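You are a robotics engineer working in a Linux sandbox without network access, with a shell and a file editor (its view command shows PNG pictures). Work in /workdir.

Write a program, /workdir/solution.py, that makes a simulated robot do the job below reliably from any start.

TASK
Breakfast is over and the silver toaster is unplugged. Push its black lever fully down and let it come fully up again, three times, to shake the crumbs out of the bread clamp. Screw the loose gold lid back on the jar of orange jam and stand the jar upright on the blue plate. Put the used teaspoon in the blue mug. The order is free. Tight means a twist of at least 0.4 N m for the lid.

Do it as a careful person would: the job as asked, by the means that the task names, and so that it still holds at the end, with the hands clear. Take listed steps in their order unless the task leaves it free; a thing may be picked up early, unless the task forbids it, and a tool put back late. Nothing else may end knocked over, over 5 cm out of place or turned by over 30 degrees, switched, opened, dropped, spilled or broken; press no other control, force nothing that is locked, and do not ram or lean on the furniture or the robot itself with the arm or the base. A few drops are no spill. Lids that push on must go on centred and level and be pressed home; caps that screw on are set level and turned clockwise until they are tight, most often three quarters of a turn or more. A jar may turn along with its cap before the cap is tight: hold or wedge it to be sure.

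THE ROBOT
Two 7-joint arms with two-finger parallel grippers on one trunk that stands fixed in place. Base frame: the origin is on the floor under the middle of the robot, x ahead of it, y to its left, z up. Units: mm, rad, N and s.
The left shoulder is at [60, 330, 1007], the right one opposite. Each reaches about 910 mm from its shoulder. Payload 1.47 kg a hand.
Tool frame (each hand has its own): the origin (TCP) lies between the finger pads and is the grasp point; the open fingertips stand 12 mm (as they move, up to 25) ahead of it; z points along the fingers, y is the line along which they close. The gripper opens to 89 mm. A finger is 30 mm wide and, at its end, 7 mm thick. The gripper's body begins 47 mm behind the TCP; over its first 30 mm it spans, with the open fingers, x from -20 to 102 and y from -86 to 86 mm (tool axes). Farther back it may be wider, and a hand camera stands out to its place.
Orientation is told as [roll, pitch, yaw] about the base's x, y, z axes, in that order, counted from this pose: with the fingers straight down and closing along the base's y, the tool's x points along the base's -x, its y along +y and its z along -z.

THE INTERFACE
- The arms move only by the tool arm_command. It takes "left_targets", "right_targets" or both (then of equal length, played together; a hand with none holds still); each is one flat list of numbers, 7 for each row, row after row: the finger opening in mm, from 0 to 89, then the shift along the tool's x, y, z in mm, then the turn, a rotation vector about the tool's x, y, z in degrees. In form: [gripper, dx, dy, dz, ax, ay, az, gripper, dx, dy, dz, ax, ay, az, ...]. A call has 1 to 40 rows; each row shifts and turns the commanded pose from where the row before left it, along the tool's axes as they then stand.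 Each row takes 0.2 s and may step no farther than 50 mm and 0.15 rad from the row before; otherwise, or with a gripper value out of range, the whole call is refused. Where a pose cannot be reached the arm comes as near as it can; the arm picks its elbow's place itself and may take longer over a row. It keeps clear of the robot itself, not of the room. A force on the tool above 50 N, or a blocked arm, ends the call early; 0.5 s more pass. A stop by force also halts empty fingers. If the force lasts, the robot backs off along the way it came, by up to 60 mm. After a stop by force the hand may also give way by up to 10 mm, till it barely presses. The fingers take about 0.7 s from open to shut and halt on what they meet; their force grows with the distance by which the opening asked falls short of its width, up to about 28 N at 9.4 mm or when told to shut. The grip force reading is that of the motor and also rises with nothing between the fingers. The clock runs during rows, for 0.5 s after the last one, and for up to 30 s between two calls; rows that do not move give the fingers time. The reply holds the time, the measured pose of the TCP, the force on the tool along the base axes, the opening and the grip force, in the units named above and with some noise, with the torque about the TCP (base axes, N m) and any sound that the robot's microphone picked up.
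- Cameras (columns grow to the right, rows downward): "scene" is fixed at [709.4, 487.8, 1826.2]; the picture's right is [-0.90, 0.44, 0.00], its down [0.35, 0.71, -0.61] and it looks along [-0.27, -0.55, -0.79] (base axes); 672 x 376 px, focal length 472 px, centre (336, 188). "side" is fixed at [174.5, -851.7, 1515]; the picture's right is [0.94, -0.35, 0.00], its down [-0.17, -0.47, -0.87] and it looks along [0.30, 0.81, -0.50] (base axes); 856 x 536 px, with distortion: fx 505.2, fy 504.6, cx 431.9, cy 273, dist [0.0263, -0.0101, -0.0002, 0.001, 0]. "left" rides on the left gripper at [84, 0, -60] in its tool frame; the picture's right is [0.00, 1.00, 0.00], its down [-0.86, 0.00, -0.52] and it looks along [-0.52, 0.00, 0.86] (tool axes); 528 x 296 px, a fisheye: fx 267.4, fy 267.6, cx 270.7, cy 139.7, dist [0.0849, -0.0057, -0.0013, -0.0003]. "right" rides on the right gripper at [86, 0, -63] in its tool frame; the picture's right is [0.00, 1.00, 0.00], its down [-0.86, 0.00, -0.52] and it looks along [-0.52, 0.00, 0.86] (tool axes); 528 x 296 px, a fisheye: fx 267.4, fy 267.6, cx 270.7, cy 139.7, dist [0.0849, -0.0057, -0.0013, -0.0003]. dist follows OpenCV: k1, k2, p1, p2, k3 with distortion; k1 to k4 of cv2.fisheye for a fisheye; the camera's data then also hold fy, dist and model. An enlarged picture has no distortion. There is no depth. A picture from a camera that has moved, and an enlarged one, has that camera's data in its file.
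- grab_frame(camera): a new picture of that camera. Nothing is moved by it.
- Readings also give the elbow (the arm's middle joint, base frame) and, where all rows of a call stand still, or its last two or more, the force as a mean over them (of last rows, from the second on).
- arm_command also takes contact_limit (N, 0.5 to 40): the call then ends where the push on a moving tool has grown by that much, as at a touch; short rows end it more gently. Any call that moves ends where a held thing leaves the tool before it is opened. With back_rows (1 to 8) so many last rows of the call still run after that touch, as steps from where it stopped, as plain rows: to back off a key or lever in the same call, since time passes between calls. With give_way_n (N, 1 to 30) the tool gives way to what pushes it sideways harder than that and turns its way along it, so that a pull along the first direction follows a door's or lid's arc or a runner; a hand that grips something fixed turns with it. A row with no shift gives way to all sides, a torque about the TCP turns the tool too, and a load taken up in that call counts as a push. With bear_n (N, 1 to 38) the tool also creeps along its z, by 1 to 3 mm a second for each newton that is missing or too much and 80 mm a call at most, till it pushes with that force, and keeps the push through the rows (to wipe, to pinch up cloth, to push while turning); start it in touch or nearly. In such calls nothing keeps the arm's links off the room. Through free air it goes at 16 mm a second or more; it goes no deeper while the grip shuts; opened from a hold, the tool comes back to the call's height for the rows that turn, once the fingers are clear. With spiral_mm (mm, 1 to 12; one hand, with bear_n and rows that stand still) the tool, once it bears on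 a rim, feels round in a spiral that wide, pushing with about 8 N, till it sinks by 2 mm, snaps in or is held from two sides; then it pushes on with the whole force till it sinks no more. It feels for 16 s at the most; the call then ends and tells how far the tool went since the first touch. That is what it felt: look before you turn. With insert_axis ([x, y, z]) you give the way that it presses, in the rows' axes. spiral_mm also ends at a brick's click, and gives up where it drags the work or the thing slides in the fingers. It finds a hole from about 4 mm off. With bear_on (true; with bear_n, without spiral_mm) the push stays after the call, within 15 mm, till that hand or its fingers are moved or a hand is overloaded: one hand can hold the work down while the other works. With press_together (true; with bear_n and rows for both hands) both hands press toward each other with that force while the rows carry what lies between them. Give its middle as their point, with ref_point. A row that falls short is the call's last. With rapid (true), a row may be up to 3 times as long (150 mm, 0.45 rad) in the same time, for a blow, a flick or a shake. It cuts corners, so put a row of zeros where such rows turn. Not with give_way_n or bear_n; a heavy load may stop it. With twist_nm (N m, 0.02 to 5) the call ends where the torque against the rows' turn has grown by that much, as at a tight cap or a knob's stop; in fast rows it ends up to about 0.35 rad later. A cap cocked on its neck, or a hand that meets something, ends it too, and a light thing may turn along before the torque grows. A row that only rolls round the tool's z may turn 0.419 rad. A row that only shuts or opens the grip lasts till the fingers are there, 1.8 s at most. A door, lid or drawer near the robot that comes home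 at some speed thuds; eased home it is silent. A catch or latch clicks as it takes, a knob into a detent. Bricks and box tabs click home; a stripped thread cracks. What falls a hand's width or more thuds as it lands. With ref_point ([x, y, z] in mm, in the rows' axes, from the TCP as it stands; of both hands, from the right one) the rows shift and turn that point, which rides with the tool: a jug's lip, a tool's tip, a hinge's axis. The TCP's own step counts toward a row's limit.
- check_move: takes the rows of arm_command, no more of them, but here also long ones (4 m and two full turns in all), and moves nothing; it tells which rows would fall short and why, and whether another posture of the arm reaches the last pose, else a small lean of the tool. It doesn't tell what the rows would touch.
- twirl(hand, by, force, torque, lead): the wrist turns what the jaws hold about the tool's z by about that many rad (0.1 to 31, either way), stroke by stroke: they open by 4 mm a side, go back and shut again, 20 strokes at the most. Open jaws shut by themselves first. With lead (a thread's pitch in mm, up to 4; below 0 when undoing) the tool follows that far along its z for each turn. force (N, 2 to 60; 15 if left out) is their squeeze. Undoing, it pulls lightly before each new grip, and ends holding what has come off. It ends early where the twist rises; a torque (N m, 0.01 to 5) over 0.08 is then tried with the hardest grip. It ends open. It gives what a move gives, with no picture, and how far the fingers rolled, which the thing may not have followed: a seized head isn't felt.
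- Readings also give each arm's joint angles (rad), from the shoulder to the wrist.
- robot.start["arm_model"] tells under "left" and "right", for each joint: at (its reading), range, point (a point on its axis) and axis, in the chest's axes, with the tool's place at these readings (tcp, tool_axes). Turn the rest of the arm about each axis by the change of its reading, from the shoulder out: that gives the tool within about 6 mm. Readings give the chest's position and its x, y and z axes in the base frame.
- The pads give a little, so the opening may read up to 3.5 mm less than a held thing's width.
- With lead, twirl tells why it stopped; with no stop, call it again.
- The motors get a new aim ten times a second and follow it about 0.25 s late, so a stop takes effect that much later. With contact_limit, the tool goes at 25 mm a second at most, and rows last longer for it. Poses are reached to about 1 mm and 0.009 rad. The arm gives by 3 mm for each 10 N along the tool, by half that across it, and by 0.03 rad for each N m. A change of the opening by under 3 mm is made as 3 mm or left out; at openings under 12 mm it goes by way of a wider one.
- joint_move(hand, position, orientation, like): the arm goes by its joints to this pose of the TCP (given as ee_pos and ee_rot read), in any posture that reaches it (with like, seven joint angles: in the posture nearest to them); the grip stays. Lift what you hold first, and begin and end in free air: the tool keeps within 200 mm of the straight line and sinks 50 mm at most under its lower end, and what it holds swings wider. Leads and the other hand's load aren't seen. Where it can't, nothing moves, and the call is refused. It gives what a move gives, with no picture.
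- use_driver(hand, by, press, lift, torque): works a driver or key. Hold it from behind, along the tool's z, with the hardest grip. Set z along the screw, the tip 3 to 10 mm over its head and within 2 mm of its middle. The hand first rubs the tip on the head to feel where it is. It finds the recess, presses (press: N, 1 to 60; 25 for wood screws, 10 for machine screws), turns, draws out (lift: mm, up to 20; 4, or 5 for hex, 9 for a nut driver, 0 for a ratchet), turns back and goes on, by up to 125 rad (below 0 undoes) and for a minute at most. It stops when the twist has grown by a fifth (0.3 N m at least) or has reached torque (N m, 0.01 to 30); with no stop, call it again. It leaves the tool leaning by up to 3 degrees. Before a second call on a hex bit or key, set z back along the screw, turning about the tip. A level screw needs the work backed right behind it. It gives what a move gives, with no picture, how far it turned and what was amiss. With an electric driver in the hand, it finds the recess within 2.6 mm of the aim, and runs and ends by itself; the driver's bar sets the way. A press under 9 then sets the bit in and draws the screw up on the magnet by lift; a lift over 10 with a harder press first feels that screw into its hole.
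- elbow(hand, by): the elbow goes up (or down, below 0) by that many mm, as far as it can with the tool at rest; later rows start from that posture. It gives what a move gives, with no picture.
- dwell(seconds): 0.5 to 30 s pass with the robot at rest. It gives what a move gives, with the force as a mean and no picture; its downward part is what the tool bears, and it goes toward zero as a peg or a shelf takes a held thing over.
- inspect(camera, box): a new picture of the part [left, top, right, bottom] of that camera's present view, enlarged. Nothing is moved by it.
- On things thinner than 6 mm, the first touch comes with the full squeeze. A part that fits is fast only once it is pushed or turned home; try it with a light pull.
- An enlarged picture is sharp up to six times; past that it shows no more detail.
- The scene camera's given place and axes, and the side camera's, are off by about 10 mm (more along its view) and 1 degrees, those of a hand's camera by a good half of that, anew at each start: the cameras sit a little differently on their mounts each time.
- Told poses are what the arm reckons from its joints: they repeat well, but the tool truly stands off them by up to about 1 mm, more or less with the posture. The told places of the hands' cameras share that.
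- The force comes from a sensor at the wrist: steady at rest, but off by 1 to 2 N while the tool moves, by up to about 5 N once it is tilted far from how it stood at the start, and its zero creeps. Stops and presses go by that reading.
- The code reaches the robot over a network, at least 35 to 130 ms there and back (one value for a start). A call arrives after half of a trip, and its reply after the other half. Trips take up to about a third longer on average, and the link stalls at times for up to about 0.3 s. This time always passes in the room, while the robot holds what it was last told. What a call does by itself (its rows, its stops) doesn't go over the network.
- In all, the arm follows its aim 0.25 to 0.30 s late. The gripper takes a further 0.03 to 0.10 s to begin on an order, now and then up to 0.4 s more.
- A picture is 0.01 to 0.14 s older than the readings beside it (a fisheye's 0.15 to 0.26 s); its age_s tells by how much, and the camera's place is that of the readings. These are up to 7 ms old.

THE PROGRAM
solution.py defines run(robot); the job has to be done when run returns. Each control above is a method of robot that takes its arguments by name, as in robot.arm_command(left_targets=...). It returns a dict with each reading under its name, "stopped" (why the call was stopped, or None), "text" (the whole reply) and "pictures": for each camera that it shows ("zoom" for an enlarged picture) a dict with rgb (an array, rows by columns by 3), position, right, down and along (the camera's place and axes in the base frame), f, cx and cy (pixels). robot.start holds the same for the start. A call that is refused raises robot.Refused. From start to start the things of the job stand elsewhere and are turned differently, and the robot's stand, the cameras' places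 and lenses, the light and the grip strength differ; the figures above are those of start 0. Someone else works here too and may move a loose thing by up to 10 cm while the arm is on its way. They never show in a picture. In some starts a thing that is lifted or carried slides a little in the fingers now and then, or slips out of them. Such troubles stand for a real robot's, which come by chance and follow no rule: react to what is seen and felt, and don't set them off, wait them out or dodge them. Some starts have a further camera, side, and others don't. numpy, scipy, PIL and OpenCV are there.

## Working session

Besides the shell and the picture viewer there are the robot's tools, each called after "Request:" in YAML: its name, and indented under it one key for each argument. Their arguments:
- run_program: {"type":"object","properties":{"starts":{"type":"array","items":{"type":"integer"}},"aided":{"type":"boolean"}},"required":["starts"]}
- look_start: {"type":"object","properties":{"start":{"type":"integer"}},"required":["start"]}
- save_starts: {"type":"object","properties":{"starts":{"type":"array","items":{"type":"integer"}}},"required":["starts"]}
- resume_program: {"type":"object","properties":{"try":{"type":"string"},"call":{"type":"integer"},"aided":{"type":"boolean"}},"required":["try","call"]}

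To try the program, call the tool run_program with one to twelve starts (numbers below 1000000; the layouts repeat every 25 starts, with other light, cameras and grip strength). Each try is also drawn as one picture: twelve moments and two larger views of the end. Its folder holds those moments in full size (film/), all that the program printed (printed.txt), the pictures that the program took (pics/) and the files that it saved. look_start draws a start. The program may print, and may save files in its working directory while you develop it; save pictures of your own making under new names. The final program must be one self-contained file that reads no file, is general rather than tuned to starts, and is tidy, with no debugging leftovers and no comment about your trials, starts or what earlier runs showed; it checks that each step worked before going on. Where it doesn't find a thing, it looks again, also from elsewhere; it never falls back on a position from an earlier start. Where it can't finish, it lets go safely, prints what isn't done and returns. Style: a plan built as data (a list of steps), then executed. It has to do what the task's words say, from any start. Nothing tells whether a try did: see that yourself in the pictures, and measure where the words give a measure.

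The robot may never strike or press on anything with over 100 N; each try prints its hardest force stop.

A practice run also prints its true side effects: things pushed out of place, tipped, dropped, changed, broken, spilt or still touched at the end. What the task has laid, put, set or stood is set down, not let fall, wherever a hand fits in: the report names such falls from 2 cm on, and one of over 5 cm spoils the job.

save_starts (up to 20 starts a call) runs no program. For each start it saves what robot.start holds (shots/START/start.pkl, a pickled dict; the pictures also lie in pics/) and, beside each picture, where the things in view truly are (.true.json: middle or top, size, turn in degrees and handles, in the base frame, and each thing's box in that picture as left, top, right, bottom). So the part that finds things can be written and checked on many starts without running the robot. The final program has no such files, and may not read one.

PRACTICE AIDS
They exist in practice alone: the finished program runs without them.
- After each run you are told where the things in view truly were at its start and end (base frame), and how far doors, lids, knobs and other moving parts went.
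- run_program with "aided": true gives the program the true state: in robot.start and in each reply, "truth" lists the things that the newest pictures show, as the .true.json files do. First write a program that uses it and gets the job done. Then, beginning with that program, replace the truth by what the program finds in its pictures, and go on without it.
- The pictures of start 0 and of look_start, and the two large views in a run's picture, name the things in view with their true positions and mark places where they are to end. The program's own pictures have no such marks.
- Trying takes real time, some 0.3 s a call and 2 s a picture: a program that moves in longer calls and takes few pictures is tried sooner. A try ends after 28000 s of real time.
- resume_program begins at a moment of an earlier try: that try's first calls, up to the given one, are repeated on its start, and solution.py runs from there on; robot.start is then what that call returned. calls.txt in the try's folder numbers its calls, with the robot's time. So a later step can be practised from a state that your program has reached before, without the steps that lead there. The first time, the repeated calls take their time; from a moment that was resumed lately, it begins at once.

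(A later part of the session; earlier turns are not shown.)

```bash
cd /workdir; cat src/a_base.py src/b_arm.py src/c_view.py
```

```text
import collections
import contextlib
import functools
import itertools
from collections.abc import Callable
from dataclasses import dataclass, field, replace

import cv2
import numpy as np
from scipy import ndimage, optimize
from scipy.spatial import cKDTree
from scipy.spatial.transform import Rotation

UP, UPRIGHT = np.array([0.0, 0.0, 1.0]), np.eye(3)
TOOL_AT_ZERO = np.diag([-1.0, 1.0, -1.0])
OPEN, SHUT = 89.0, 0.0
MOST_ROWS = 40


class Failed(Exception):
    """A step did not work this time."""


# ---------------------------------------------------------------- geometry

def heading(degrees):
    return np.array([np.cos(np.radians(degrees)), np.sin(np.radians(degrees)), 0.0])


def bearing(vector):
    return np.degrees(np.arctan2(vector[1], vector[0]))


def wrap(degrees):
    return (degrees + 180) % 360 - 180


def at(xy, z):
    return np.array([xy[0], xy[1], z], float)


def gap(a, b):
    """Distance between two points, seen from above."""
    return np.hypot(a[0] - b[0], a[1] - b[1])


def turn(vector):
    return Rotation.from_rotvec(vector).as_matrix()


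def turn_between(a, b):
    """Rotation vector, in a's axes, that takes the orientation a to b."""
    return Rotation.from_matrix(a.T @ b).as_rotvec()


def pointing(azimuth, down=90.0, roll=0.0):
    """Tool axes with the fingers toward an azimuth, `down` degrees under the horizon.

    Unrolled, the camera is on top; with the fingers straight down it is toward the azimuth.
    """
    z = heading(azimuth) * np.cos(np.radians(down)) - UP * np.sin(np.radians(down))
    y = heading(azimuth - 90)
    return np.c_[np.cross(y, z), y, z] @ turn(UP * np.radians(roll))


def slant(pose):
    """By how many degrees the fingers are off straight down."""
    return np.degrees(np.arccos(np.clip(-pose[1][2, 2], -1, 1)))


def fingertip(opening):
    """How far the fingertips stand ahead of the TCP; the fingers swing on 55 mm links."""
    return np.sqrt(55.0 ** 2 - (opening / 2 - 9.0) ** 2) - 30.0


def between(start, end, shares):
    """Poses at these shares of the straight way between two poses."""
    spin = turn_between(start[1], end[1])
    return [(start[0] + s * (end[0] - start[0]), start[1] @ turn(s * spin)) for s in shares]


def even_shares(start, end, step, angle):
    """Shares that cut the way between two poses into even pieces of at most so many mm and rad."""
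    spin = np.linalg.norm(turn_between(start[1], end[1]))
    count = int(np.ceil(max(np.linalg.norm(end[0] - start[0]) / step, spin / angle, 1e-3)))
    return np.arange(1, count + 1) / count


def way_through(poses, step, angle):
    """Closely spaced poses on the straight ways through the given ones, without the first."""
    return [pose for start, end in itertools.pairwise(poses)
            for pose in between(start, end, even_shares(start, end, step, angle))]


def shifted(pose, shift):
    return pose[0] + shift, pose[1]


def level_with(pose, other):
    """The pose at the other one's height."""
    return at(pose[0], other[0][2]), pose[1]


def backed(pose, distance):
    """The pose drawn back along the fingers."""
    return pose[0] - distance * pose[1][:, 2], pose[1]


# ---------------------------------------------------------------- the arms

class Chain:
    """Kinematics of one arm, from the model that the robot gives."""

    def __init__(self, start, name):
        model = start["arm_model"][name]
        chest, origin = np.array(start["chest axes"]).T, np.array(start["chest position"])
        self.zero = np.array(model["at"])
        self.low, self.high = np.array(model["range"]).T
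        self.points = np.array(model["point"]) @ chest.T + origin
        self.axes = np.array(model["axis"]) @ chest.T
        self.axes /= np.linalg.norm(self.axes, axis=1)[:, None]
        self.tcp = chest @ model["tcp"] + origin
        self.tool = Rotation.from_matrix(chest @ np.array(model["tool_axes"]).T).as_matrix()
        self.shoulder = self.points[0]
        self.side = np.sign(self.shoulder[1])

    def forward(self, joints):
        """TCP, tool axes, and each joint's point and axis."""
        rot, shift = np.eye(3), np.zeros(3)
        points, axes = np.empty((7, 3)), np.empty((7, 3))
        for i, step in enumerate(turn(self.axes * (joints - self.zero)[:, None])):
            points[i], axes[i] = rot @ self.points[i] + shift, rot @ self.axes[i]
            rot = rot @ step
            shift = points[i] - rot @ self.points[i]
        return rot @ self.tcp + shift, rot @ self.tool, points, axes

    def solve(self, pose, joints, rounds=40):
        """Joint angles for a pose, reached from the given ones; None if there are none."""
        for _ in range(rounds):
            pos, rot, points, axes = self.forward(joints)
            error = np.r_[(pose[0] - pos) / 500, rot @ turn_between(rot, pose[1])]
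            if np.abs(error).max() < 2e-3:
                return joints
            jac = np.r_[np.cross(axes, pos - points).T / 500, axes.T]
            step = jac.T @ np.linalg.solve(jac @ jac.T + 3e-4 * np.eye(6), error)
            step *= min(1.0, 0.5 / np.abs(step).max())
            joints = np.clip(joints + step, self.low + 0.08, self.high - 0.08)
        return None

    def postures(self, pose):
        """Elbow-up postures for a pose, with the wrist swung to either side or not at all."""
        base, found = -self.side * np.radians(bearing(pose[0] - self.shoulder)), []
        for swing, roll in itertools.product((0.0, 1.6, -1.6), (0.0, 2.2, -2.2)):
            joints = self.solve(pose, np.array([base, 0.2, 0.0, 1.6, swing, 1.2, roll]))
            if joints is None or max(abs(joints[0] - base), abs(joints[2])) > 1.2 or not 0.25 < joints[5] < 2.7:
                continue
            if all(np.abs(joints - other).max() > 0.4 for other in found):
                found.append(joints)
                yield joints

    def trace(self, joints, poses):
        """The postures met on straight ways through these poses; None if the arm can't follow."""
        passed = [joints]
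        for pose in way_through(poses, 35, 0.2):
            joints = self.solve(pose, passed[-1], 8)
            if joints is None or np.abs(joints - passed[-1]).max() > 0.6 or joints[5] < 0.2:
                return None
            passed.append(joints)
        return passed

    def stretch(self, pose):
        """How far the hand's root is from the shoulder; the arm is straight at about 725."""
        return np.linalg.norm(backed(pose, 269)[0] - self.shoulder)

    def drawn_in(self, pose, z):
        """The pose at another height, as much nearer to the shoulder as an easy reach asks."""
        pose, inward = (at(pose[0], z), pose[1]), heading(bearing(self.shoulder - pose[0]))
        while self.stretch(pose) > 680 and gap(pose[0], self.shoulder) > 250:
            pose = shifted(pose, 10 * inward)
        return pose

    def link_balls(self, joints):
        """Balls (x, y, z, radius) that cover the wrist, the forearm and the elbow."""
        pos, rot, points, axes = self.forward(joints)
        wrist, outward = points[5], axes[5] * self.side
        back = axes[4] * np.sign(axes[4] @ (points[3] - wrist))
        centres = [pos - 250 * rot[:, 2], wrist - 25 * outward, wrist + 62 * outward,
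                   wrist + 68 * outward + 70 * back, wrist + 30 * outward + 150 * back,
                   wrist + 220 * back, points[3]]
        return np.c_[centres, [45, 48, 48, 40, 45, 48, 60]]


@dataclass
class Load:
    name: str
    width: float
    picked: int


class Arm:
    """One arm with its gripper: readings, and moves to poses in the base frame.

    `trail` lists the poses that lead back to free air. While the hand carries something,
    `load` is that thing's name, its width and the place in the trail where it was picked up.
    """

    def __init__(self, robot, readings, name):
        self.robot, self.readings, self.name = robot, readings, name
        self.chain = Chain(robot.start, name)
        self.aim = self.pose
        self.opening = min(OPEN, self.width)
        self.trail, self.load = [], None

    def read(self, key):
        return np.array(self.readings[f"{self.name}_{key}"], float)

    @property
    def pose(self):
        return self.read("ee_pos"), Rotation.from_euler("xyz", self.read("ee_rot")).as_matrix() @ TOOL_AT_ZERO

    @property
    def pos(self):
        return self.read("ee_pos")

    @property
    def joints(self):
        return self.read("joint angles")

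    @property
    def width(self):
        return float(self.read("width"))

    @property
    def has_load(self):
        return self.load is not None and self.width > max(1.0, self.load.width - 5)

    def take_up(self, name):
        self.load = Load(name, self.width, len(self.trail))

    def play(self, poses, **options):
        """Send one row for each pose. Returns why the arm was stopped, or None."""
        for first in range(0, len(poses), MOST_ROWS):
            rows = []
            for pos, rot in poses[first:first + MOST_ROWS]:
                rows += [self.opening, *(self.aim[1].T @ (pos - self.aim[0])),
                         *np.degrees(turn_between(self.aim[1], rot))]
                self.aim = pos, rot
            reply = self.robot.arm_command(**{f"{self.name}_targets": [float(x) for x in rows]}, **options)
            self.readings.update(reply)
            if reply["stopped"] or "bear_n" in options:
                self.aim = self.pose
            if reply["stopped"]:
                return reply["stopped"]
        return None

    def move(self, *poses, step=45.0):
        """Go straight through free air from pose to pose, with soft starts and ends."""
        for pose in poses:
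            self.trail.append(self.aim)
            for tolerance in (3, 8):
                shares = even_shares(self.aim, pose, step / 1.6, 0.09)
                if stopped := self.play(between(self.aim, pose, (1 - np.cos(np.pi * shares)) / 2)):
                    raise Failed(f"the {self.name} arm was stopped: {stopped}")
                if np.linalg.norm(self.pos - pose[0]) < tolerance:
                    break
                self.aim = self.pose
            else:
                raise Failed(f"the {self.name} arm fell short")

    def feel(self, pose, force, step=4.0):
        """Go slowly toward a pose. True if something was touched on the way."""
        self.trail.append(self.aim)
        step = max(step, np.linalg.norm(pose[0] - self.aim[0]) / (MOST_ROWS - 1))
        stopped = self.play(way_through([self.aim, pose], step, 0.1), contact_limit=force)
        if self.load and not self.has_load:
            raise Failed(f"the {self.load.name} slipped out of the fingers")
        return bool(stopped)

    def ease(self, unloaded):
        """Give way till the force on the tool is about the unloaded one."""
        for _ in range(4):
            push = self.read("force") - unloaded
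            if np.linalg.norm(push) > 2:
                self.play([shifted(self.aim, 0.5 * push)])
        self.aim = self.pose

    def pull(self, distance):
        """Rise by so much and come back. Returns the upward force on the tool at the top."""
        start = self.aim
        self.play([shifted(start, share * distance * UP) for share in (0.3, 0.6, 1, 1, 1, 1)])
        force = self.read("force")[2]
        self.play([start] * 2)
        return force

    def rest(self, rows=2, **options):
        return self.play([self.aim] * rows, **options)

    def grip(self, opening):
        self.opening = float(opening)
        self.rest(1)
        return self.width

    def swing(self, pose, joints):
        """Go by the joints to a pose, in the given posture."""
        angles = Rotation.from_matrix(pose[1] @ TOOL_AT_ZERO).as_euler("xyz")
        try:
            reply = self.robot.joint_move(hand=self.name, position=[float(x) for x in pose[0]],
                                          orientation=angles.tolist(), like=joints.tolist())
        except self.robot.Refused as refusal:
            raise Failed(f"the {self.name} arm can't get there: {refusal}")
        self.readings.update(reply)
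        self.aim, self.trail = self.pose if reply["stopped"] else pose, []
        if reply["stopped"]:
            raise Failed(f"the {self.name} arm was stopped: {reply['stopped']}")



# ---------------------------------------------------------------- pictures

def ramp(values, low, high):
    return np.clip((values - low) / (high - low), 0, 1)


class View:
    """An enlarged picture from a hand camera, with the camera's place."""

    def __init__(self, picture, arm):
        self.hand = arm.name
        self.rgb = np.ascontiguousarray(picture["rgb"])
        self.focal, self.centre = picture["f"], np.array([picture["cx"], picture["cy"]])
        axes = np.c_[picture["right"], picture["down"], picture["along"]]
        self.told = np.array(picture["position"]), Rotation.from_matrix(axes).as_matrix()
        self.mount(np.zeros(6))
        self.clear = self.beside_fingers(arm.pose, arm.width)
        self.colours = self.sort_colours()

    def beside_fingers(self, pose, opening):
        """1 where the picture shows the room, 0 where the hand's own fingers may hide it."""
        clear = np.ones(self.rgb.shape[:2], np.uint8)
        inner, tip = opening / 2 - 3, fingertip(opening) + 2
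        for side in (-1, 1):
            corners = np.array([[x, side * (inner + y), z] for x in (-17, 17)
                                for y, z in ((0, tip), (15, tip), (0, -45), (45, -45))])
            cv2.fillConvexPoly(clear, cv2.convexHull(self.project(pose[0] + corners @ pose[1].T).astype(np.int32)), 0)
        return clear

    def sort_colours(self):
        """How surely each pixel is gold, orange, blue or not the counter's brown (0 to 1); how cool and how light it is."""
        red, green, blue = np.log(cv2.GaussianBlur(self.rgb.astype(np.float32), (0, 0), 0.8) + 8).transpose(2, 0, 1)
        cool = np.minimum(green - red, 0.1)
        return {"gold": ramp(green - blue, 0.33, 0.6) * ramp(red - green, 0.45, 0.3),
                "orange": ramp(red - blue, 0.6, 0.95) * ramp(red - green, 0.28, 0.4) * ramp(green - blue, 0.2, 0.35),
                "blue": ramp(blue - red, 0.15, 0.5), "pale": ramp(cool - np.median(cool), 0.05, 0.14),
                "cool": cool, "light": green}

    def mount(self, error):
        """Correct the told place by the camera's shift (mm) and turn (degrees) on its mount."""
        self.origin = self.told[0] + self.told[1] @ error[:3]
        self.axes = self.told[1] @ turn(np.radians(error[3:]))

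    def project(self, points):
        local = (np.asarray(points, float) - self.origin) @ self.axes
        return self.centre + self.focal * local[..., :2] / np.maximum(local[..., 2:], 1.0)

    def sample(self, image, points):
        """An image's values where a grid of points shows; 0 outside it."""
        return cv2.remap(image, self.project(points).astype(np.float32), None, cv2.INTER_LINEAR)

    def rays(self, pixels):
        local = (np.asarray(pixels, float) - self.centre) / self.focal
        return local @ self.axes[:, :2].T + self.axes[:, 2]

    def on_level(self, pixels, z):
        """Where the rays of these pixels meet a level plane."""
        rays = self.rays(pixels)
        return self.origin + rays * (z - self.origin[2]) / np.minimum(rays[..., 2:], -1e-3)


def shared_features(views):
    """Spots seen in two views: (one view, the other, their pixels in each)."""
    sift, matcher = cv2.SIFT_create(1500, contrastThreshold=0.02), cv2.BFMatcher()
    found = [(view, *sift.detectAndCompute(cv2.cvtColor(view.rgb, cv2.COLOR_RGB2GRAY), view.clear))
             for view in views]
    for (a, spots_a, looks_a), (b, spots_b, looks_b) in itertools.combinations(found, 2):
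        if min(len(spots_a), len(spots_b)) < 2:
            continue
        pairs = [(spots_a[best.queryIdx].pt, spots_b[best.trainIdx].pt)
                 for best, second in matcher.knnMatch(looks_a, looks_b, 2) if best.distance < 0.75 * second.distance]
        if pairs:
            yield a, b, *np.array(pairs).transpose(1, 0, 2) - 0.25


def calibrate(views, level=None):
    """Make all views agree on the counter's grain.

    Returns both cameras' mount errors, the counter's height (unless given) and points where it is bare.
    """
    shared = list(shared_features(views))
    if not shared:
        raise Failed("the pictures share nothing")

    def on_counter(guess):
        for view in views:
            view.mount(guess[:6] if view.hand == "left" else guess[6:12])
        z = level or guess[12]
        return np.concatenate([np.stack([a.on_level(in_a, z), b.on_level(in_b, z)], 1)[..., :2]
                               for a, b, in_a, in_b in shared])

    def mismatch(guess):
        return np.diff(on_counter(guess), axis=1)[:, 0]

    def agreeing(guess, reach):
        return np.linalg.norm(mismatch(guess), axis=1) < reach

    lowest = min(view.origin[2] for view in views)
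    guess = prior = max((np.r_[np.zeros(12), z] for z in np.arange(lowest - 600, lowest - 100, 10)),
                        key=lambda flat: agreeing(flat, 12).sum())
    slack = np.r_[np.tile([6.0, 6.0, 6.0, 0.6, 0.6, 0.6], 2), 50.0]
    for reach in (25, 6, 2.5):
        kept = agreeing(guess, reach)
        if kept.sum() < 100:
            raise Failed("the pictures share too little of the counter")
        guess = optimize.least_squares(lambda g: np.r_[mismatch(g)[kept].ravel(), (g - prior) / slack], guess,
                                       loss="soft_l1", f_scale=reach / 4).x
    return {"left": guess[:6], "right": guess[6:12]}, level or guess[12], on_counter(guess)[kept, 0]


def top_grid(view, z, step):
    """A level grid of points over what the view shows from steeply above."""
    reach = 1.6 * (view.origin[2] - z)
    offsets = np.arange(-reach, reach, step)
    return at(view.origin, z) + np.stack(np.meshgrid(offsets, offsets, [0.0], indexing="ij"), -1)[:, :, 0]
```

```bash
cd /workdir; cat src/g_job.py | head -330
```

```text
# ---------------------------------------------------------------- the job

WIDTHS = {"jar": (66, 76), "lid": (56, 64), "spoon": (1, 12)}
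TIGHT_TWIST, LEAST_TURN = 0.55, 150.0
LEVER_STROKES = 3

# For the left hand; mirrored for the right one: x, y, height, azimuth, degrees down.
PARKING = (300, 430, 1280, 110, 90)
LOOKOUTS = ((400, 60, 1280, 180, 90), (400, 330, 1280, 205, 90), (520, 260, 1210, 90, 90),
            (600, 300, 1260, 0, 55), (560, 20, 1260, -25, 55))
LOOKOUT_SHIFTS = ((0, 0, 0, 0, 0), (-30, 50, 0, 15, 0), (20, -40, -30, -15, 0), (-40, 100, -20, 0, -10))


def screwed(pose, degrees):
    """The pose of a hand that has turned the lid so far down its thread."""
    return pose[0] - degrees / 360 * LID_PITCH * UP, turn(-np.radians(degrees) * UP) @ pose[1]


class Job:
    """What the robot knows and has done so far, and the steps that it can take."""

    def __init__(self, robot):
        readings = dict(robot.start)
        self.robot = robot
        self.arms = [Arm(robot, readings, name) for name in ("left", "right")]
        self.kitchen = Kitchen()
        self.mounts = {arm.name: np.zeros(6) for arm in self.arms}
        self.felt_level = None
        self.setbacks, self.missed_at = 0, {}
        self.lid_tightened = self.spoon_let_go = False
        self.lid_turned = self.lever_strokes = 0

    # ------------------------------------------------------------ looking

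    def look(self, arm):
        height, width = self.robot.start["pictures"][arm.name]["rgb"].shape[:2]
        box = [int(0.21 * width), int(0.07 * height), int(0.815 * width), int(0.91 * height)]
        arm.rest(1)
        view = View(self.robot.inspect(camera=arm.name, box=box)["pictures"]["zoom"], arm)
        view.mount(self.mounts[arm.name])
        return view

    def survey(self):
        """Look over the counter with both hands, from other places after each setback, and find everything."""
        views, shift = [], np.array(LOOKOUT_SHIFTS[self.setbacks % len(LOOKOUT_SHIFTS)])
        self.kitchen.places.clear()
        self.go_to(self.arms[0], PARKING)
        for arm in self.arms[::-1]:
            for lookout in LOOKOUTS:
                with contextlib.suppress(Failed):
                    self.go_to(arm, lookout + shift)
                    views.append(self.look(arm))
            self.go_to(arm, PARKING)
        if self.felt_level is None:
            self.take_in(views)
            self.feel_counter()
        self.take_in(views)

    def take_in(self, views):
        self.mounts, level, bare = calibrate(views, self.felt_level)
        self.kitchen = find_things(views, level, bare, self.lid_tightened)

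    def feel_counter(self):
        route = self.plan(feeling_routes(self.kitchen, self.arms), "a bare spot")
        arm, touch = route.arm, route.legs[0].poses[-1]
        self.set_out(route, SHUT)
        if not arm.feel(shifted(touch, -10 * UP), 3, 2) or abs(arm.pos[2] - touch[0][2]) > 8:
            raise Failed("the counter was not felt where it was seen")
        self.felt_level = arm.pos[2] - fingertip(SHUT) - 0.5
        self.withdraw()

    def miss(self, name):
        """A close look doesn't show a thing: a setback, unless a new survey has since found it right there again.

        The hand that stands a fallen jar up has its camera too low to tell; it goes by feel.
        """
        if name in ("lid", "plate") and self.kitchen.lies("jar"):
            return
        place, before = self.kitchen[name], self.missed_at.get(name)
        if before is None or gap(place, before) > 8:
            self.missed_at[name] = place
            raise Failed(f"the {name} is not seen where it was")

    def find_again(self, arm, name, tolerance=15.0):
        """Look at a thing from where the hand is, and note its place; it must be near where it was."""
        new = find_near(self.look(arm), self.kitchen, name)
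        if new is None or gap(new, self.kitchen[name]) > tolerance:
            self.miss(name)
        else:
            self.kitchen.places[name] = new
        return self.kitchen[name]

    def see_in_place(self, arm, name):
        """From so close that only part of a round thing shows: check that it is still in its place."""
        if self.kitchen.fit(self.look(arm), name, self.kitchen[name]) < 0.2:
            self.miss(name)

    # ------------------------------------------------------------ moving

    def go_to(self, arm, place):
        x, y, z, azimuth, down = place
        pose = np.array([x, arm.chain.side * y, z], float), pointing(arm.chain.side * azimuth, down)
        if np.linalg.norm(arm.pos - pose[0]) < 5:
            return
        postures = list(arm.chain.postures(pose))
        if not postures:
            raise Failed(f"the {arm.name} arm has no posture for that place")
        arm.swing(pose, min(postures, key=lambda joints: np.abs(joints - arm.joints).sum()))

    def plan(self, routes, purpose):
        route = choose(self.kitchen, routes)
        if route is None:
            raise Failed(f"there is no clear way to {purpose}")
        return route

    def set_out(self, route, opening):
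        arm = route.arm
        arm.grip(opening)
        try:
            arm.swing(route.entry, route.joints)
        except Failed:
            self.go_to(arm, LOOKOUTS[2])
            arm.swing(route.entry, route.joints)
        arm.move(route.legs[0].poses[0])

    def reach(self, route, name, opening=OPEN):
        """Come up to a thing in stages, and look at each whether it is still there."""
        arm, planned = route.arm, self.kitchen[name]
        self.set_out(route, opening)
        for pose in route.legs[0].poses[1:]:
            if arm.feel(shifted(pose, self.find_again(arm, name) - planned), 4):
                raise Failed(f"the hand touched something on its way to the {name}")

    def take(self, route, name, seen_by=None):
        self.reach(route, seen_by or name)
        self.see_in_place(route.arm, seen_by or name)
        self.grasp(route.arm, name)

    def grasp(self, arm, name):
        """Grip with the full force, yet so that the fingers would not run on into a thing that slips."""
        low, high = WIDTHS[name]
        if not low < arm.grip(max(SHUT, low - 8)) < high:
            raise Failed(f"the fingers missed the {name}")

    def release(self, arm, opening=OPEN):
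        """Open the fingers. The way back to free air now leads along them, and up."""
        arm.load = None
        arm.grip(opening)
        clear = backed(arm.aim, 55)
        arm.trail = [arm.chain.drawn_in(clear, max(clear[0][2], self.kitchen.level + SAFE_HEIGHT)), clear]

    def put_back(self, arm):
        """Take the load back along its way, and set it down where it was picked up."""
        picked, *way = arm.trail[arm.load.picked:] or [arm.aim]
        arm.move(*way[::-1], step=12)
        arm.feel(shifted(picked, -3 * UP), 3, 2)

    def withdraw(self):
        """Leave everything standing safely, and park both hands."""
        for arm in sorted(self.arms, key=lambda arm: arm.load is not None):
            if arm.load:
                opening = min(OPEN, arm.load.width + 25)
                with contextlib.suppress(Failed):
                    if arm.has_load:
                        self.put_back(arm)
                self.release(arm, opening)
            elif arm.width > arm.opening + 1:
                arm.grip(min(OPEN, arm.width + 25))
            for pose in arm.trail[::-1]:
                with contextlib.suppress(Failed):
                    arm.move(pose)
            with contextlib.suppress(Failed):
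                self.go_to(arm, PARKING)
            arm.grip(OPEN)

    def take_jar(self, route):
        self.take(route, "jar", "lid" if self.kitchen.lid_on_jar else "jar")
        route.arm.take_up("jar")

    def take_spoon(self, route):
        """Pinch the handle with the fingertips just clear of the counter."""
        arm = route.arm
        self.reach(route, "spoon", SPOON_OPENING)
        arm.move(shifted(arm.aim, 3 * UP))
        arm.grip(22)
        if not arm.feel(shifted(arm.aim, -10 * UP), 3, 1.5):
            raise Failed("the counter was not felt beside the spoon")
        arm.move(shifted(arm.aim, 0.7 * UP))
        self.grasp(arm, "spoon")
        arm.take_up("spoon")

    def set_down(self, route, onto=None):
        """Carry the load low and slowly along a route, and set it down by feel."""
        arm, (risen, over, down) = route.arm, route.legs[1].poses
        arm.move(level_with(arm.aim, risen), over, step=12)
        if onto:
            self.see_in_place(arm, onto)
        if not arm.feel(shifted(down, -6 * UP), 3, 2):
            raise Failed(f"the {arm.load.name} found nothing to rest on")
        self.release(arm, min(OPEN, arm.width + 20))

    # ------------------------------------------------------------ steps

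    def make_room_for_jar(self):
        route = route_to_work_spot(self.kitchen, self.arms)
        if route is None:
            raise Failed("there is no spot where both hands can work on the jar")
        self.take_jar(route)
        self.set_down(route)

    def serve_jar(self):
        route = self.plan(jar_routes(self.kitchen, self.arms, self.kitchen["plate"] + PLATE_FLOOR * UP), "the plate")
        self.take_jar(route)
        self.set_down(route, onto="plate")

    def screw_on_lid(self):
        """One hand holds the jar on the counter; the other sets the lid on it and turns it."""
        routes = screwing_routes(self.kitchen, self.arms)
        if routes is None:
            raise Failed("the hands can't both get at the jar")
        hold, screw = routes
        arm, holder, seat = screw.arm, hold.arm, screw.legs[2].poses[1]
        if self.kitchen.lid_on_jar:
            self.take(hold, "jar")
            self.take(screw, "lid")
            arm.take_up("lid")
        else:
            self.take(screw, "lid")
            arm.take_up("lid")
            arm.move(*screw.legs[1].poses, step=30)
            self.take(hold, "jar")
            jar, closing = self.kitchen["jar"], holder.pose[1][:, 1]
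            neck = jar + closing * (closing @ (holder.pos - jar)), arm.aim[1]
            arm.move(level_with(neck, arm.aim), level_with(neck, shifted(seat, 22 * UP)), step=25)
            self.lid_turned = 0.0
        self.start_thread(arm, seat)
        try:
            self.tighten_lid(arm, (at(arm.aim[0], seat[0][2]), seat[1]))
        finally:
            self.release(arm, 72)

    def turn_lid(self, arm, degrees):
        """Turn the lid clockwise along its thread. True if the twist stopped it on the way."""
        start = arm.aim
        stopped = arm.play([screwed(start, part) for part in np.linspace(0, degrees, 17)[1:]], twist_nm=0.2)
        self.lid_turned += wrap(bearing(start[1][:, 0]) - bearing(arm.pose[1][:, 0]))
        return bool(stopped)

    def start_thread(self, arm, seat):
        """Lower the lid on the neck, feel round if it stays on the rim, turn it under a push, and try a pull."""
        unloaded = arm.read("force")
        for _ in range(3):
            arm.feel(level_with(arm.aim, shifted(seat, -12 * UP)), 9, 2)
            if arm.pos[2] > seat[0][2] + 2.5:
                arm.rest(5, bear_n=10, spiral_mm=7)
                arm.ease(unloaded)
            start, turned = (arm.aim[0], seat[1]), self.lid_turned
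            arm.play(way_through([arm.aim, shifted(start, -3.5 * UP)], 2, 0.09))
            jammed = self.turn_lid(arm, STROKE / 2)
            if (not jammed or self.lid_turned > LEAST_TURN) and arm.pull(9) < unloaded[2] - 2.5:
                arm.load = None
                return
            arm.play(way_through([arm.aim, start, shifted(start, 6 * UP)], 2, 0.09))
            self.lid_turned = turned
        raise Failed("the lid does not catch the jar's thread")

    def tighten_lid(self, arm, seat):
        """Turn the lid in strokes till it stops, then little by little till the twist is enough."""
        snug = False
        for _ in range(10):
            arm.grip(72)
            arm.move(shifted(seat, -min(self.lid_turned / 360, 1) * LID_PITCH * UP))
            arm.rest(2)
            unloaded, start = arm.read("ft_torque")[2], arm.aim
            self.grasp(arm, "lid")
            if snug:
                break
            snug = self.turn_lid(arm, STROKE)
        if not snug or self.lid_turned < LEAST_TURN:
            raise Failed("the lid does not run down its thread as it should")
        for degrees in np.arange(1.5, STROKE / 2, 1.5):
            arm.play([screwed(start, degrees)] * 3)
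            if arm.read("ft_torque")[2] - unloaded > TIGHT_TWIST:
                self.lid_tightened = True
                return
        raise Failed("the lid's twist stays too low")

    def work_lever(self):
        """Push the lever to its end stop, go up with it, and see that it is back at the top."""
        route = self.plan(lever_routes(self.kitchen, self.arms), "the lever")
        arm, planned = route.arm, self.kitchen["lever"]
        self.set_out(route, SHUT)
        shift = self.find_again(arm, "lever") - planned
        lookout, way_back = arm.aim, list(arm.trail)
        near, over, _, bottom = (shifted(pose, shift) for pose in route.legs[0].poses[1:] + route.legs[1].poses)
        while self.lever_strokes < LEVER_STROKES:
            arm.move(near)
            unloaded = arm.read("force")[2]
            if arm.feel(over, 4) or arm.feel(bottom, 12):
                raise Failed("the hand met something before the lever was down")
            for depth in range(3, 19, 3):
                arm.play([shifted(bottom, -depth * UP)])
                if arm.read("force")[2] - unloaded > 8:
                    break
            if abs(arm.pos[2] - bottom[0][2]) > 7:
                raise Failed("the lever's end stop was not felt")
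            arm.move(over, step=15)
            arm.move(near, lookout)
            arm.trail = list(way_back)
            self.find_again(arm, "lever", 4)
            self.lever_strokes += 1

    def make_room_for_spoon(self):
        route = route_to_lay_spoon(self.kitchen, self.arms)
        if route is None:
            raise Failed("there is no way to bring the spoon out in the open")
        self.take_spoon(route)
        self.set_down(route)

    def put_spoon_in_mug(self):
        route = self.plan(spoon_routes(self.kitchen, self.arms), "the spoon and the mug")
        arm, (over, inside, _) = route.arm, route.legs[2].poses
        self.take_spoon(route)
        arm.move(level_with(arm.aim, route.legs[1].poses[0]), *route.legs[1].poses[1:], step=30)
        self.see_in_place(arm, "mug")
        arm.move(over, step=25)
        arm.feel(shifted(inside, -5 * UP), 2.5, 3)
        if arm.pos[2] > inside[0][2] + 25:
```

```bash
cd /workdir; sed -n 331,400p src/g_job.py; cat src/h_main.py; cat src/d_round.py src/e_outline.py
```

```text
            raise Failed("the spoon did not reach the mug's bottom")
        self.see_in_place(arm, "mug")
        self.release(arm, 22)
        self.spoon_let_go = True

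    # ------------------------------------------------------------ what holds now

    def lid_is_tight(self):
        return self.lid_tightened and self.kitchen.lid_on_jar

    def jar_has_room(self):
        with contextlib.suppress(Failed):
            return self.lid_is_tight() or screwing_routes(self.kitchen, self.arms) is not None
        return False

    def jar_is_served(self):
        return self.kitchen.stands_on("jar", "plate", 25)

    def lever_is_worked(self):
        return self.lever_strokes >= LEVER_STROKES

    def spoon_has_room(self):
        with contextlib.suppress(Failed):
            return self.spoon_is_in_mug() or choose(self.kitchen, spoon_routes(self.kitchen, self.arms)) is not None
        return False

    def spoon_is_in_mug(self):
        return self.spoon_let_go and "mug" in self.kitchen.places and "spoon" not in self.kitchen.places


# ---------------------------------------------------------------- the plan

@dataclass(frozen=True)
class Step:
    """What is to be done, how, how to tell that it holds, and what must hold before."""
    what: str
    do: Callable
    holds: Callable
    needs: tuple = ()

    def is_due(self, job):
        return not self.holds(job) and all(need(job) for need in self.needs)


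PLAN = [
    Step("stand the jar where both hands reach it", Job.make_room_for_jar, Job.jar_has_room),
    Step("screw the lid on the jar", Job.screw_on_lid, Job.lid_is_tight, (Job.jar_has_room,)),
    Step("stand the jar on the blue plate", Job.serve_jar, Job.jar_is_served, (Job.lid_is_tight,)),
    Step("push the toaster's lever down three times", Job.work_lever, Job.lever_is_worked),
    Step("lay the teaspoon where a hand can take it", Job.make_room_for_spoon, Job.spoon_has_room),
    Step("put the teaspoon in the blue mug", Job.put_spoon_in_mug, Job.spoon_is_in_mug, (Job.spoon_has_room,)),
]
TRIES = 5


def run(robot):
    """Look, take the first step of the plan that doesn't hold yet, and look again, till none is left."""
    job, tries = Job(robot), collections.Counter()
    while job.setbacks < TRIES * len(PLAN):
        try:
            job.survey()
            step = next((step for step in PLAN if tries[step] < TRIES and step.is_due(job)), None)
            if step is None:
                break
            tries[step] += 1
            step.do(job)
        except (Failed, robot.Refused) as setback:
            print(f"Setback: {setback}")
            job.setbacks += 1
        job.withdraw()
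    undone = [step.what for step in PLAN if not step.holds(job)]
    print("Not done: " + "; ".join(undone) if undone else "The job is done.")

# ---------------------------------------------------------------- finding round things

@dataclass(frozen=True)
class Round:
    """A round thing: its colour, and its coloured part as rings of (radius, height)."""
    colour: str
    rings: tuple
    height: float
    mouth: float = 0.0

    @property
    def radius(self):
        return max(radius for radius, _ in self.rings)


ROUND = {
    "lid": Round("gold", ((30.5, 1), (30.5, 13)), 14),
    "jar": Round("orange", ((35, 6), (36.5, 10), (36.5, 54), (33, 64)), 103),
    "mug": Round("blue", ((36, 2), (39, 15), (39, 94)), 95, mouth=37),
    "plate": Round("blue", ((65, 0), (99, 19)), 20),
}
LID_SEAT, LID_CLOSED, PLATE_FLOOR, MUG_FLOOR = 94.5, 92.0, 6.0, 7.0
CIRCLE = np.array([heading(angle) for angle in range(0, 360, 9)])


def climb(score, start, steps):
    """The nearest peak of a score, sought with ever smaller steps."""
    best = np.array(start, float)
    top = score(best)
    for step in steps:
        for _ in range(12):
            tries = [best + sign * shift for shift in np.eye(len(best)) * step for sign in (1, -1)]
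            scores = [score(trial) for trial in tries]
            if max(scores) <= top:
                break
            best, top = tries[int(np.argmax(scores))], max(scores)
    return best, top


def outline(view, foot, axes, rings, spare=0.0):
    points = np.concatenate([(radius + spare) * CIRCLE + z * UP for radius, z in rings])
    return cv2.convexHull(view.project(foot + points @ axes.T).astype(np.float32))[:, 0]


def outline_fit(view, shape, foot, axes):
    """How well the colour fills the thing's outline and ends there, and how much of it is in view."""
    outer, inner = outline(view, foot, axes, shape.rings, 7.0), outline(view, foot, axes, shape.rings)
    mouth = outline(view, foot, axes, [(shape.mouth, shape.height)]) if shape.mouth else []
    left, top = np.maximum(outer.min(0), 0).astype(int)
    right, bottom = np.minimum(outer.max(0) + 1, view.clear.shape[::-1]).astype(int)
    if right <= left or bottom <= top or np.abs(outer).max() > 3000:
        return 0.0, 0.0
    zones = np.zeros((bottom - top, right - left), np.uint8)
    for zone, corners in ((1, outer), (2, inner), (1, mouth)):
        if len(corners):
            cv2.fillConvexPoly(zones, np.round(16 * (corners - [left, top])).astype(np.int32), zone, shift=4)
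    zones *= view.clear[top:bottom, left:right]
    counts = np.bincount(zones.ravel(), minlength=3)
    sums = np.bincount(zones.ravel(), view.colours[shape.colour][top:bottom, left:right].ravel(), 3)
    _, spill, fill = sums / np.maximum(counts, 1)
    return fill - spill, min(1.0, counts[1:].sum() / cv2.contourArea(outer)) ** 2


def round_fit(views, shape, foot, axes=UPRIGHT):
    fits, weights = np.array([outline_fit(view, shape, foot, axes) for view in views]).T
    return fits @ weights / (weights.sum() + 0.05)


def round_guesses(views, shape, level):
    """Places under big enough patches of the thing's colour."""
    guesses = []
    for view in views:
        patches = ((view.colours[shape.colour] > 0.5) * view.clear).astype(np.uint8)
        _, _, stats, centres = cv2.connectedComponentsWithStats(cv2.morphologyEx(patches, cv2.MORPH_OPEN, np.ones((3, 3))))
        for area, centre in zip(stats[1:, cv2.CC_STAT_AREA], centres[1:]):
            spot = view.on_level(centre, level + shape.rings[-1][1] / 2)
            size = np.sqrt(area) * np.linalg.norm(spot - view.origin) / view.focal
            if size > 0.7 * shape.radius and all(gap(spot, other) > 0.6 * shape.radius for other in guesses):
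                guesses.append(spot[:2])
    return guesses


def find_round(views, shape, *levels):
    """The foot of a round thing that stands at one of these levels; None if the views don't show it."""
    around = np.array(list(itertools.product((-1, -0.5, 0, 0.5, 1), repeat=2))) * shape.radius * 0.8
    best, best_fit = None, 0.4
    for level in levels:
        def score(xy):
            return round_fit(views, shape, at(xy, level))

        peaks = [climb(score, max(guess + around, key=score), (12, 5)) for guess in round_guesses(views, shape, level)]
        if peaks:
            xy, fit = climb(score, max(peaks, key=lambda peak: peak[1])[0], (3, 1.5, 0.7, 0.3))
            if fit > best_fit:
                best, best_fit = at(xy, level), fit
    return best


def find_closed_jar(views, level):
    """The foot and the axes of the jar with its lid on, whether it stands, leans or lies; None if it isn't seen."""
    body, lid = replace(ROUND["jar"], mouth=ROUND["lid"].radius), ROUND["lid"]

    def placed(guess):
        axes = turn(np.radians([*guess[3:], 0]))
        return guess[:3] - 35 * axes[:, 2], axes

    def score(guess):
        foot, axes = placed(guess)
        lowest = foot[2] - 34 * np.hypot(*axes[:2, 2]) - level
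        fit = round_fit(views, body, foot, axes) + round_fit(views, lid, foot + LID_CLOSED * axes[:, 2], axes)
        return fit - abs(lowest - np.clip(lowest, -2, 14)) / 100

    guesses = [np.r_[xy, level + 42, tilt * heading(angle)[:2]] for xy in round_guesses(views, body, level)
               for tilt in (10, 35, 90) for angle in range(0, 360, 20)]
    peaks = [climb(score, guess, (12, 5)) for guess in sorted(guesses, key=score)[-4:]]
    if not peaks:
        return None
    guess, fit = climb(score, max(peaks, key=lambda peak: peak[1])[0], (3, 1.5, 0.7))
    return placed(guess) if fit > 0.6 else None


def find_handle(views, foot):
    """The bearing of the mug's handle: the blue that stands out from its body."""
    angles = np.arange(0, 360, 6)
    loops = np.array([[foot + reach * heading(angle) + z * UP
                       for reach, z in ((52, 82), (66, 75), (72, 58), (66, 38), (52, 26))] for angle in angles])
    votes = np.zeros(len(angles))
    for view in views:
        body = np.clip(outline(view, foot, UPRIGHT, ROUND["mug"].rings, 3.0), -3000, 3000).astype(np.int32)
        votes += view.sample(cv2.fillConvexPoly(view.colours["blue"].copy(), body, 0), loops).sum(1)
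    return angles[np.argmax(votes)]


def rim_fit(view, foot):
    """The share of the mug's rim that shows against the counter, seen from above it."""
    rings = foot + ROUND["mug"].height * UP + np.array([35.0, 46.0])[:, None, None] * CIRCLE
    inside, outside = view.sample(view.colours["pale"], rings)
    return np.mean(inside - outside)

# ---------------------------------------------------------------- finding the teaspoon and the lever

class Outline:
    """A thing with two like flanks, known by pairs of points just inside and just outside its outline.

    The pairs are (x, y, z inside, x, y, z outside) along one flank, in two parts that must both show.
    `contrast` is by how much the cue differs inside; `facing` is the side from which it can be seen.
    """

    def __init__(self, parts, cue, contrast, facing):
        flank = np.concatenate(parts).reshape(-1, 2, 3).swapaxes(0, 1)
        self.probes = np.stack([flank, flank * [1, -1, 1]], 1).reshape(-1, 3)
        self.split, self.cue, self.contrast, self.facing = len(parts[0]), cue, contrast, np.array(facing)

    def fits(self, views, places, level):
        """For each place (x, y, bearing): how clearly the views show the thing there, from 0 to 1."""
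        places = np.atleast_2d(places)
        turns = turn(np.radians(places[:, 2:]) * UP)
        points = self.probes @ turns.transpose(0, 2, 1) + np.c_[places[:, :2], np.full(len(places), level)][:, None]
        total, weight = 0.0, 0.3
        for view in views:
            values = view.sample(view.colours[self.cue], points).reshape(len(places), 2, 2, -1)
            steps = np.tanh((values[:, 0] - values[:, 1]) / self.contrast)
            steps = np.maximum((steps.mean(1) + steps.min(1)) / 2, -0.3)
            first, second = (np.maximum(part.mean(1), 0) for part in np.split(steps, [self.split], 1))
            sight = view.origin - points.mean(1)
            squarely = np.sum(sight * (turns @ self.facing), 1) > 0.6 * np.linalg.norm(sight, axis=1)
            seen = squarely * view.sample(view.clear, points).mean(1) ** 4
            total, weight = total + seen * np.sqrt(first * second), weight + seen
        return total / weight


def spoon_outlines(end, middle, neck, rim):
    """The whole spoon, its handle and the handle's sheen, with its parts at these heights; x runs toward the bowl."""
    along, arc = np.linspace(-65, 18, 16), np.radians(np.linspace(0, 125, 8))
    half, height = np.interp(along, (-60, 18), (4.5, 2.5)), np.interp(along, (-70, -30, 18), (end, middle, neck))
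    handle = np.c_[along, 0.4 * half, height, along, half + 2.5, height]
    bowl = [[48 + 19 * np.cos(a), 11.5 * np.sin(a), rim, 48 + 26.5 * np.cos(a), 18 * np.sin(a), rim] for a in arc]
    tip = [[-67, y, end, -74, y, end] for y in (1, 2.5)]
    return {"whole": Outline((handle, bowl + tip), "cool", 0.1, (0, 0, 1)),
            "handle": Outline((handle[4:], [*handle[:4], *tip]), "cool", 0.1, (0, 0, 1)),
            "sheen": Outline((handle[:8], handle[8:]), "light", 0.3, (0, 0, 1))}


def lever_outline():
    """The raised knob over its slot; x runs from the knob's middle into the toaster."""
    slot = [[14, 1.5, z, 14, 6, z] for z in range(78, 125, 8)] + [[14, y, 75.5, 14, y, 69.5] for y in (0, 1, 2)]
    knob = [[x, 13, 161, x, 19.5, 161] for x in (-4, 0, 4)]
    knob += [[-8, y, 157, -11.5, y, 153] for y in (8, 12)] + [[9, y, 162, 13, y, 166] for y in (8, 12)]
    return Outline((slot, knob), "light", -0.5, (-1, 0, 0.2))


SPOON = {"face up": spoon_outlines(2, 5, 12, 10), "face down": spoon_outlines(16, 12.5, 1.5, 1)}
LEVER, LEVER_TOP, LEVER_TRAVEL = lever_outline(), 162.0, 76.0


def spoon_fits(part, views, places, level):
    """For each place: how clearly the views show that part of the spoon there, either side up."""
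    return np.max([outlines[part].fits(views, places, level) for outlines in SPOON.values()], axis=0)


def find_spoon(views, level):
    """The middle of the spoon on the counter and the bearing of its bowl; None if it isn't seen."""
    bowls = []
    for view in views:
        grid = top_grid(view, level + 10, 3.0)
        cool = view.colours["cool"] - np.median(view.colours["cool"])
        cool = view.sample(np.minimum(cool, 0.15) * view.clear, grid)
        blob = ndimage.gaussian_filter(cool, 3) - ndimage.gaussian_filter(cool, 8)
        peaks = (blob == ndimage.maximum_filter(blob, 7)) & (blob > 0.025)
        bowls += list(grid[peaks][np.argsort(-blob[peaks])[:40], :2])
    angles = np.arange(0, 360, 4.0)
    back = -48 * np.array([heading(angle)[:2] for angle in angles])
    guesses = []
    for bowl in bowls:
        places = np.c_[bowl + back, angles]
        fits = spoon_fits("whole", views, places, level)
        guesses.append((fits.max(), places[fits.argmax()]))
    guesses.sort(key=lambda guess: -guess[0])
    peaks = [climb(lambda place: spoon_fits("whole", views, place, level)[0], place, (6, 3, 1.5, 0.5))
             for _, place in guesses[:6]]
    for place, fit in sorted(peaks, key=lambda peak: -peak[1]):
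        if fit > (0.48 if spoon_fits("sheen", views, place, level)[0] > 0.1 else 0.6):
            return at(place, level), place[2]
    return None


def find_lever(views, level, near=(750, 0), reach=(250, 450)):
    """The top of the toaster's raised knob, sought about a place; None if it isn't seen."""
    def score(xy):
        return LEVER.fits(views, [*xy, 0], level)[0]

    across = np.arange(-reach[1], reach[1], 3.0) + near[1]
    rows = np.array([np.c_[np.full(len(across), x), across, np.zeros(len(across))]
                     for x in np.arange(-reach[0], reach[0], 4.0) + near[0]])
    fits = np.concatenate([LEVER.fits(views, row, level) for row in rows])
    xy, fit = climb(score, rows.reshape(-1, 3)[fits.argmax(), :2], (2, 1, 0.4))
    return at(xy, level + LEVER_TOP) if fit > 0.4 else None
```

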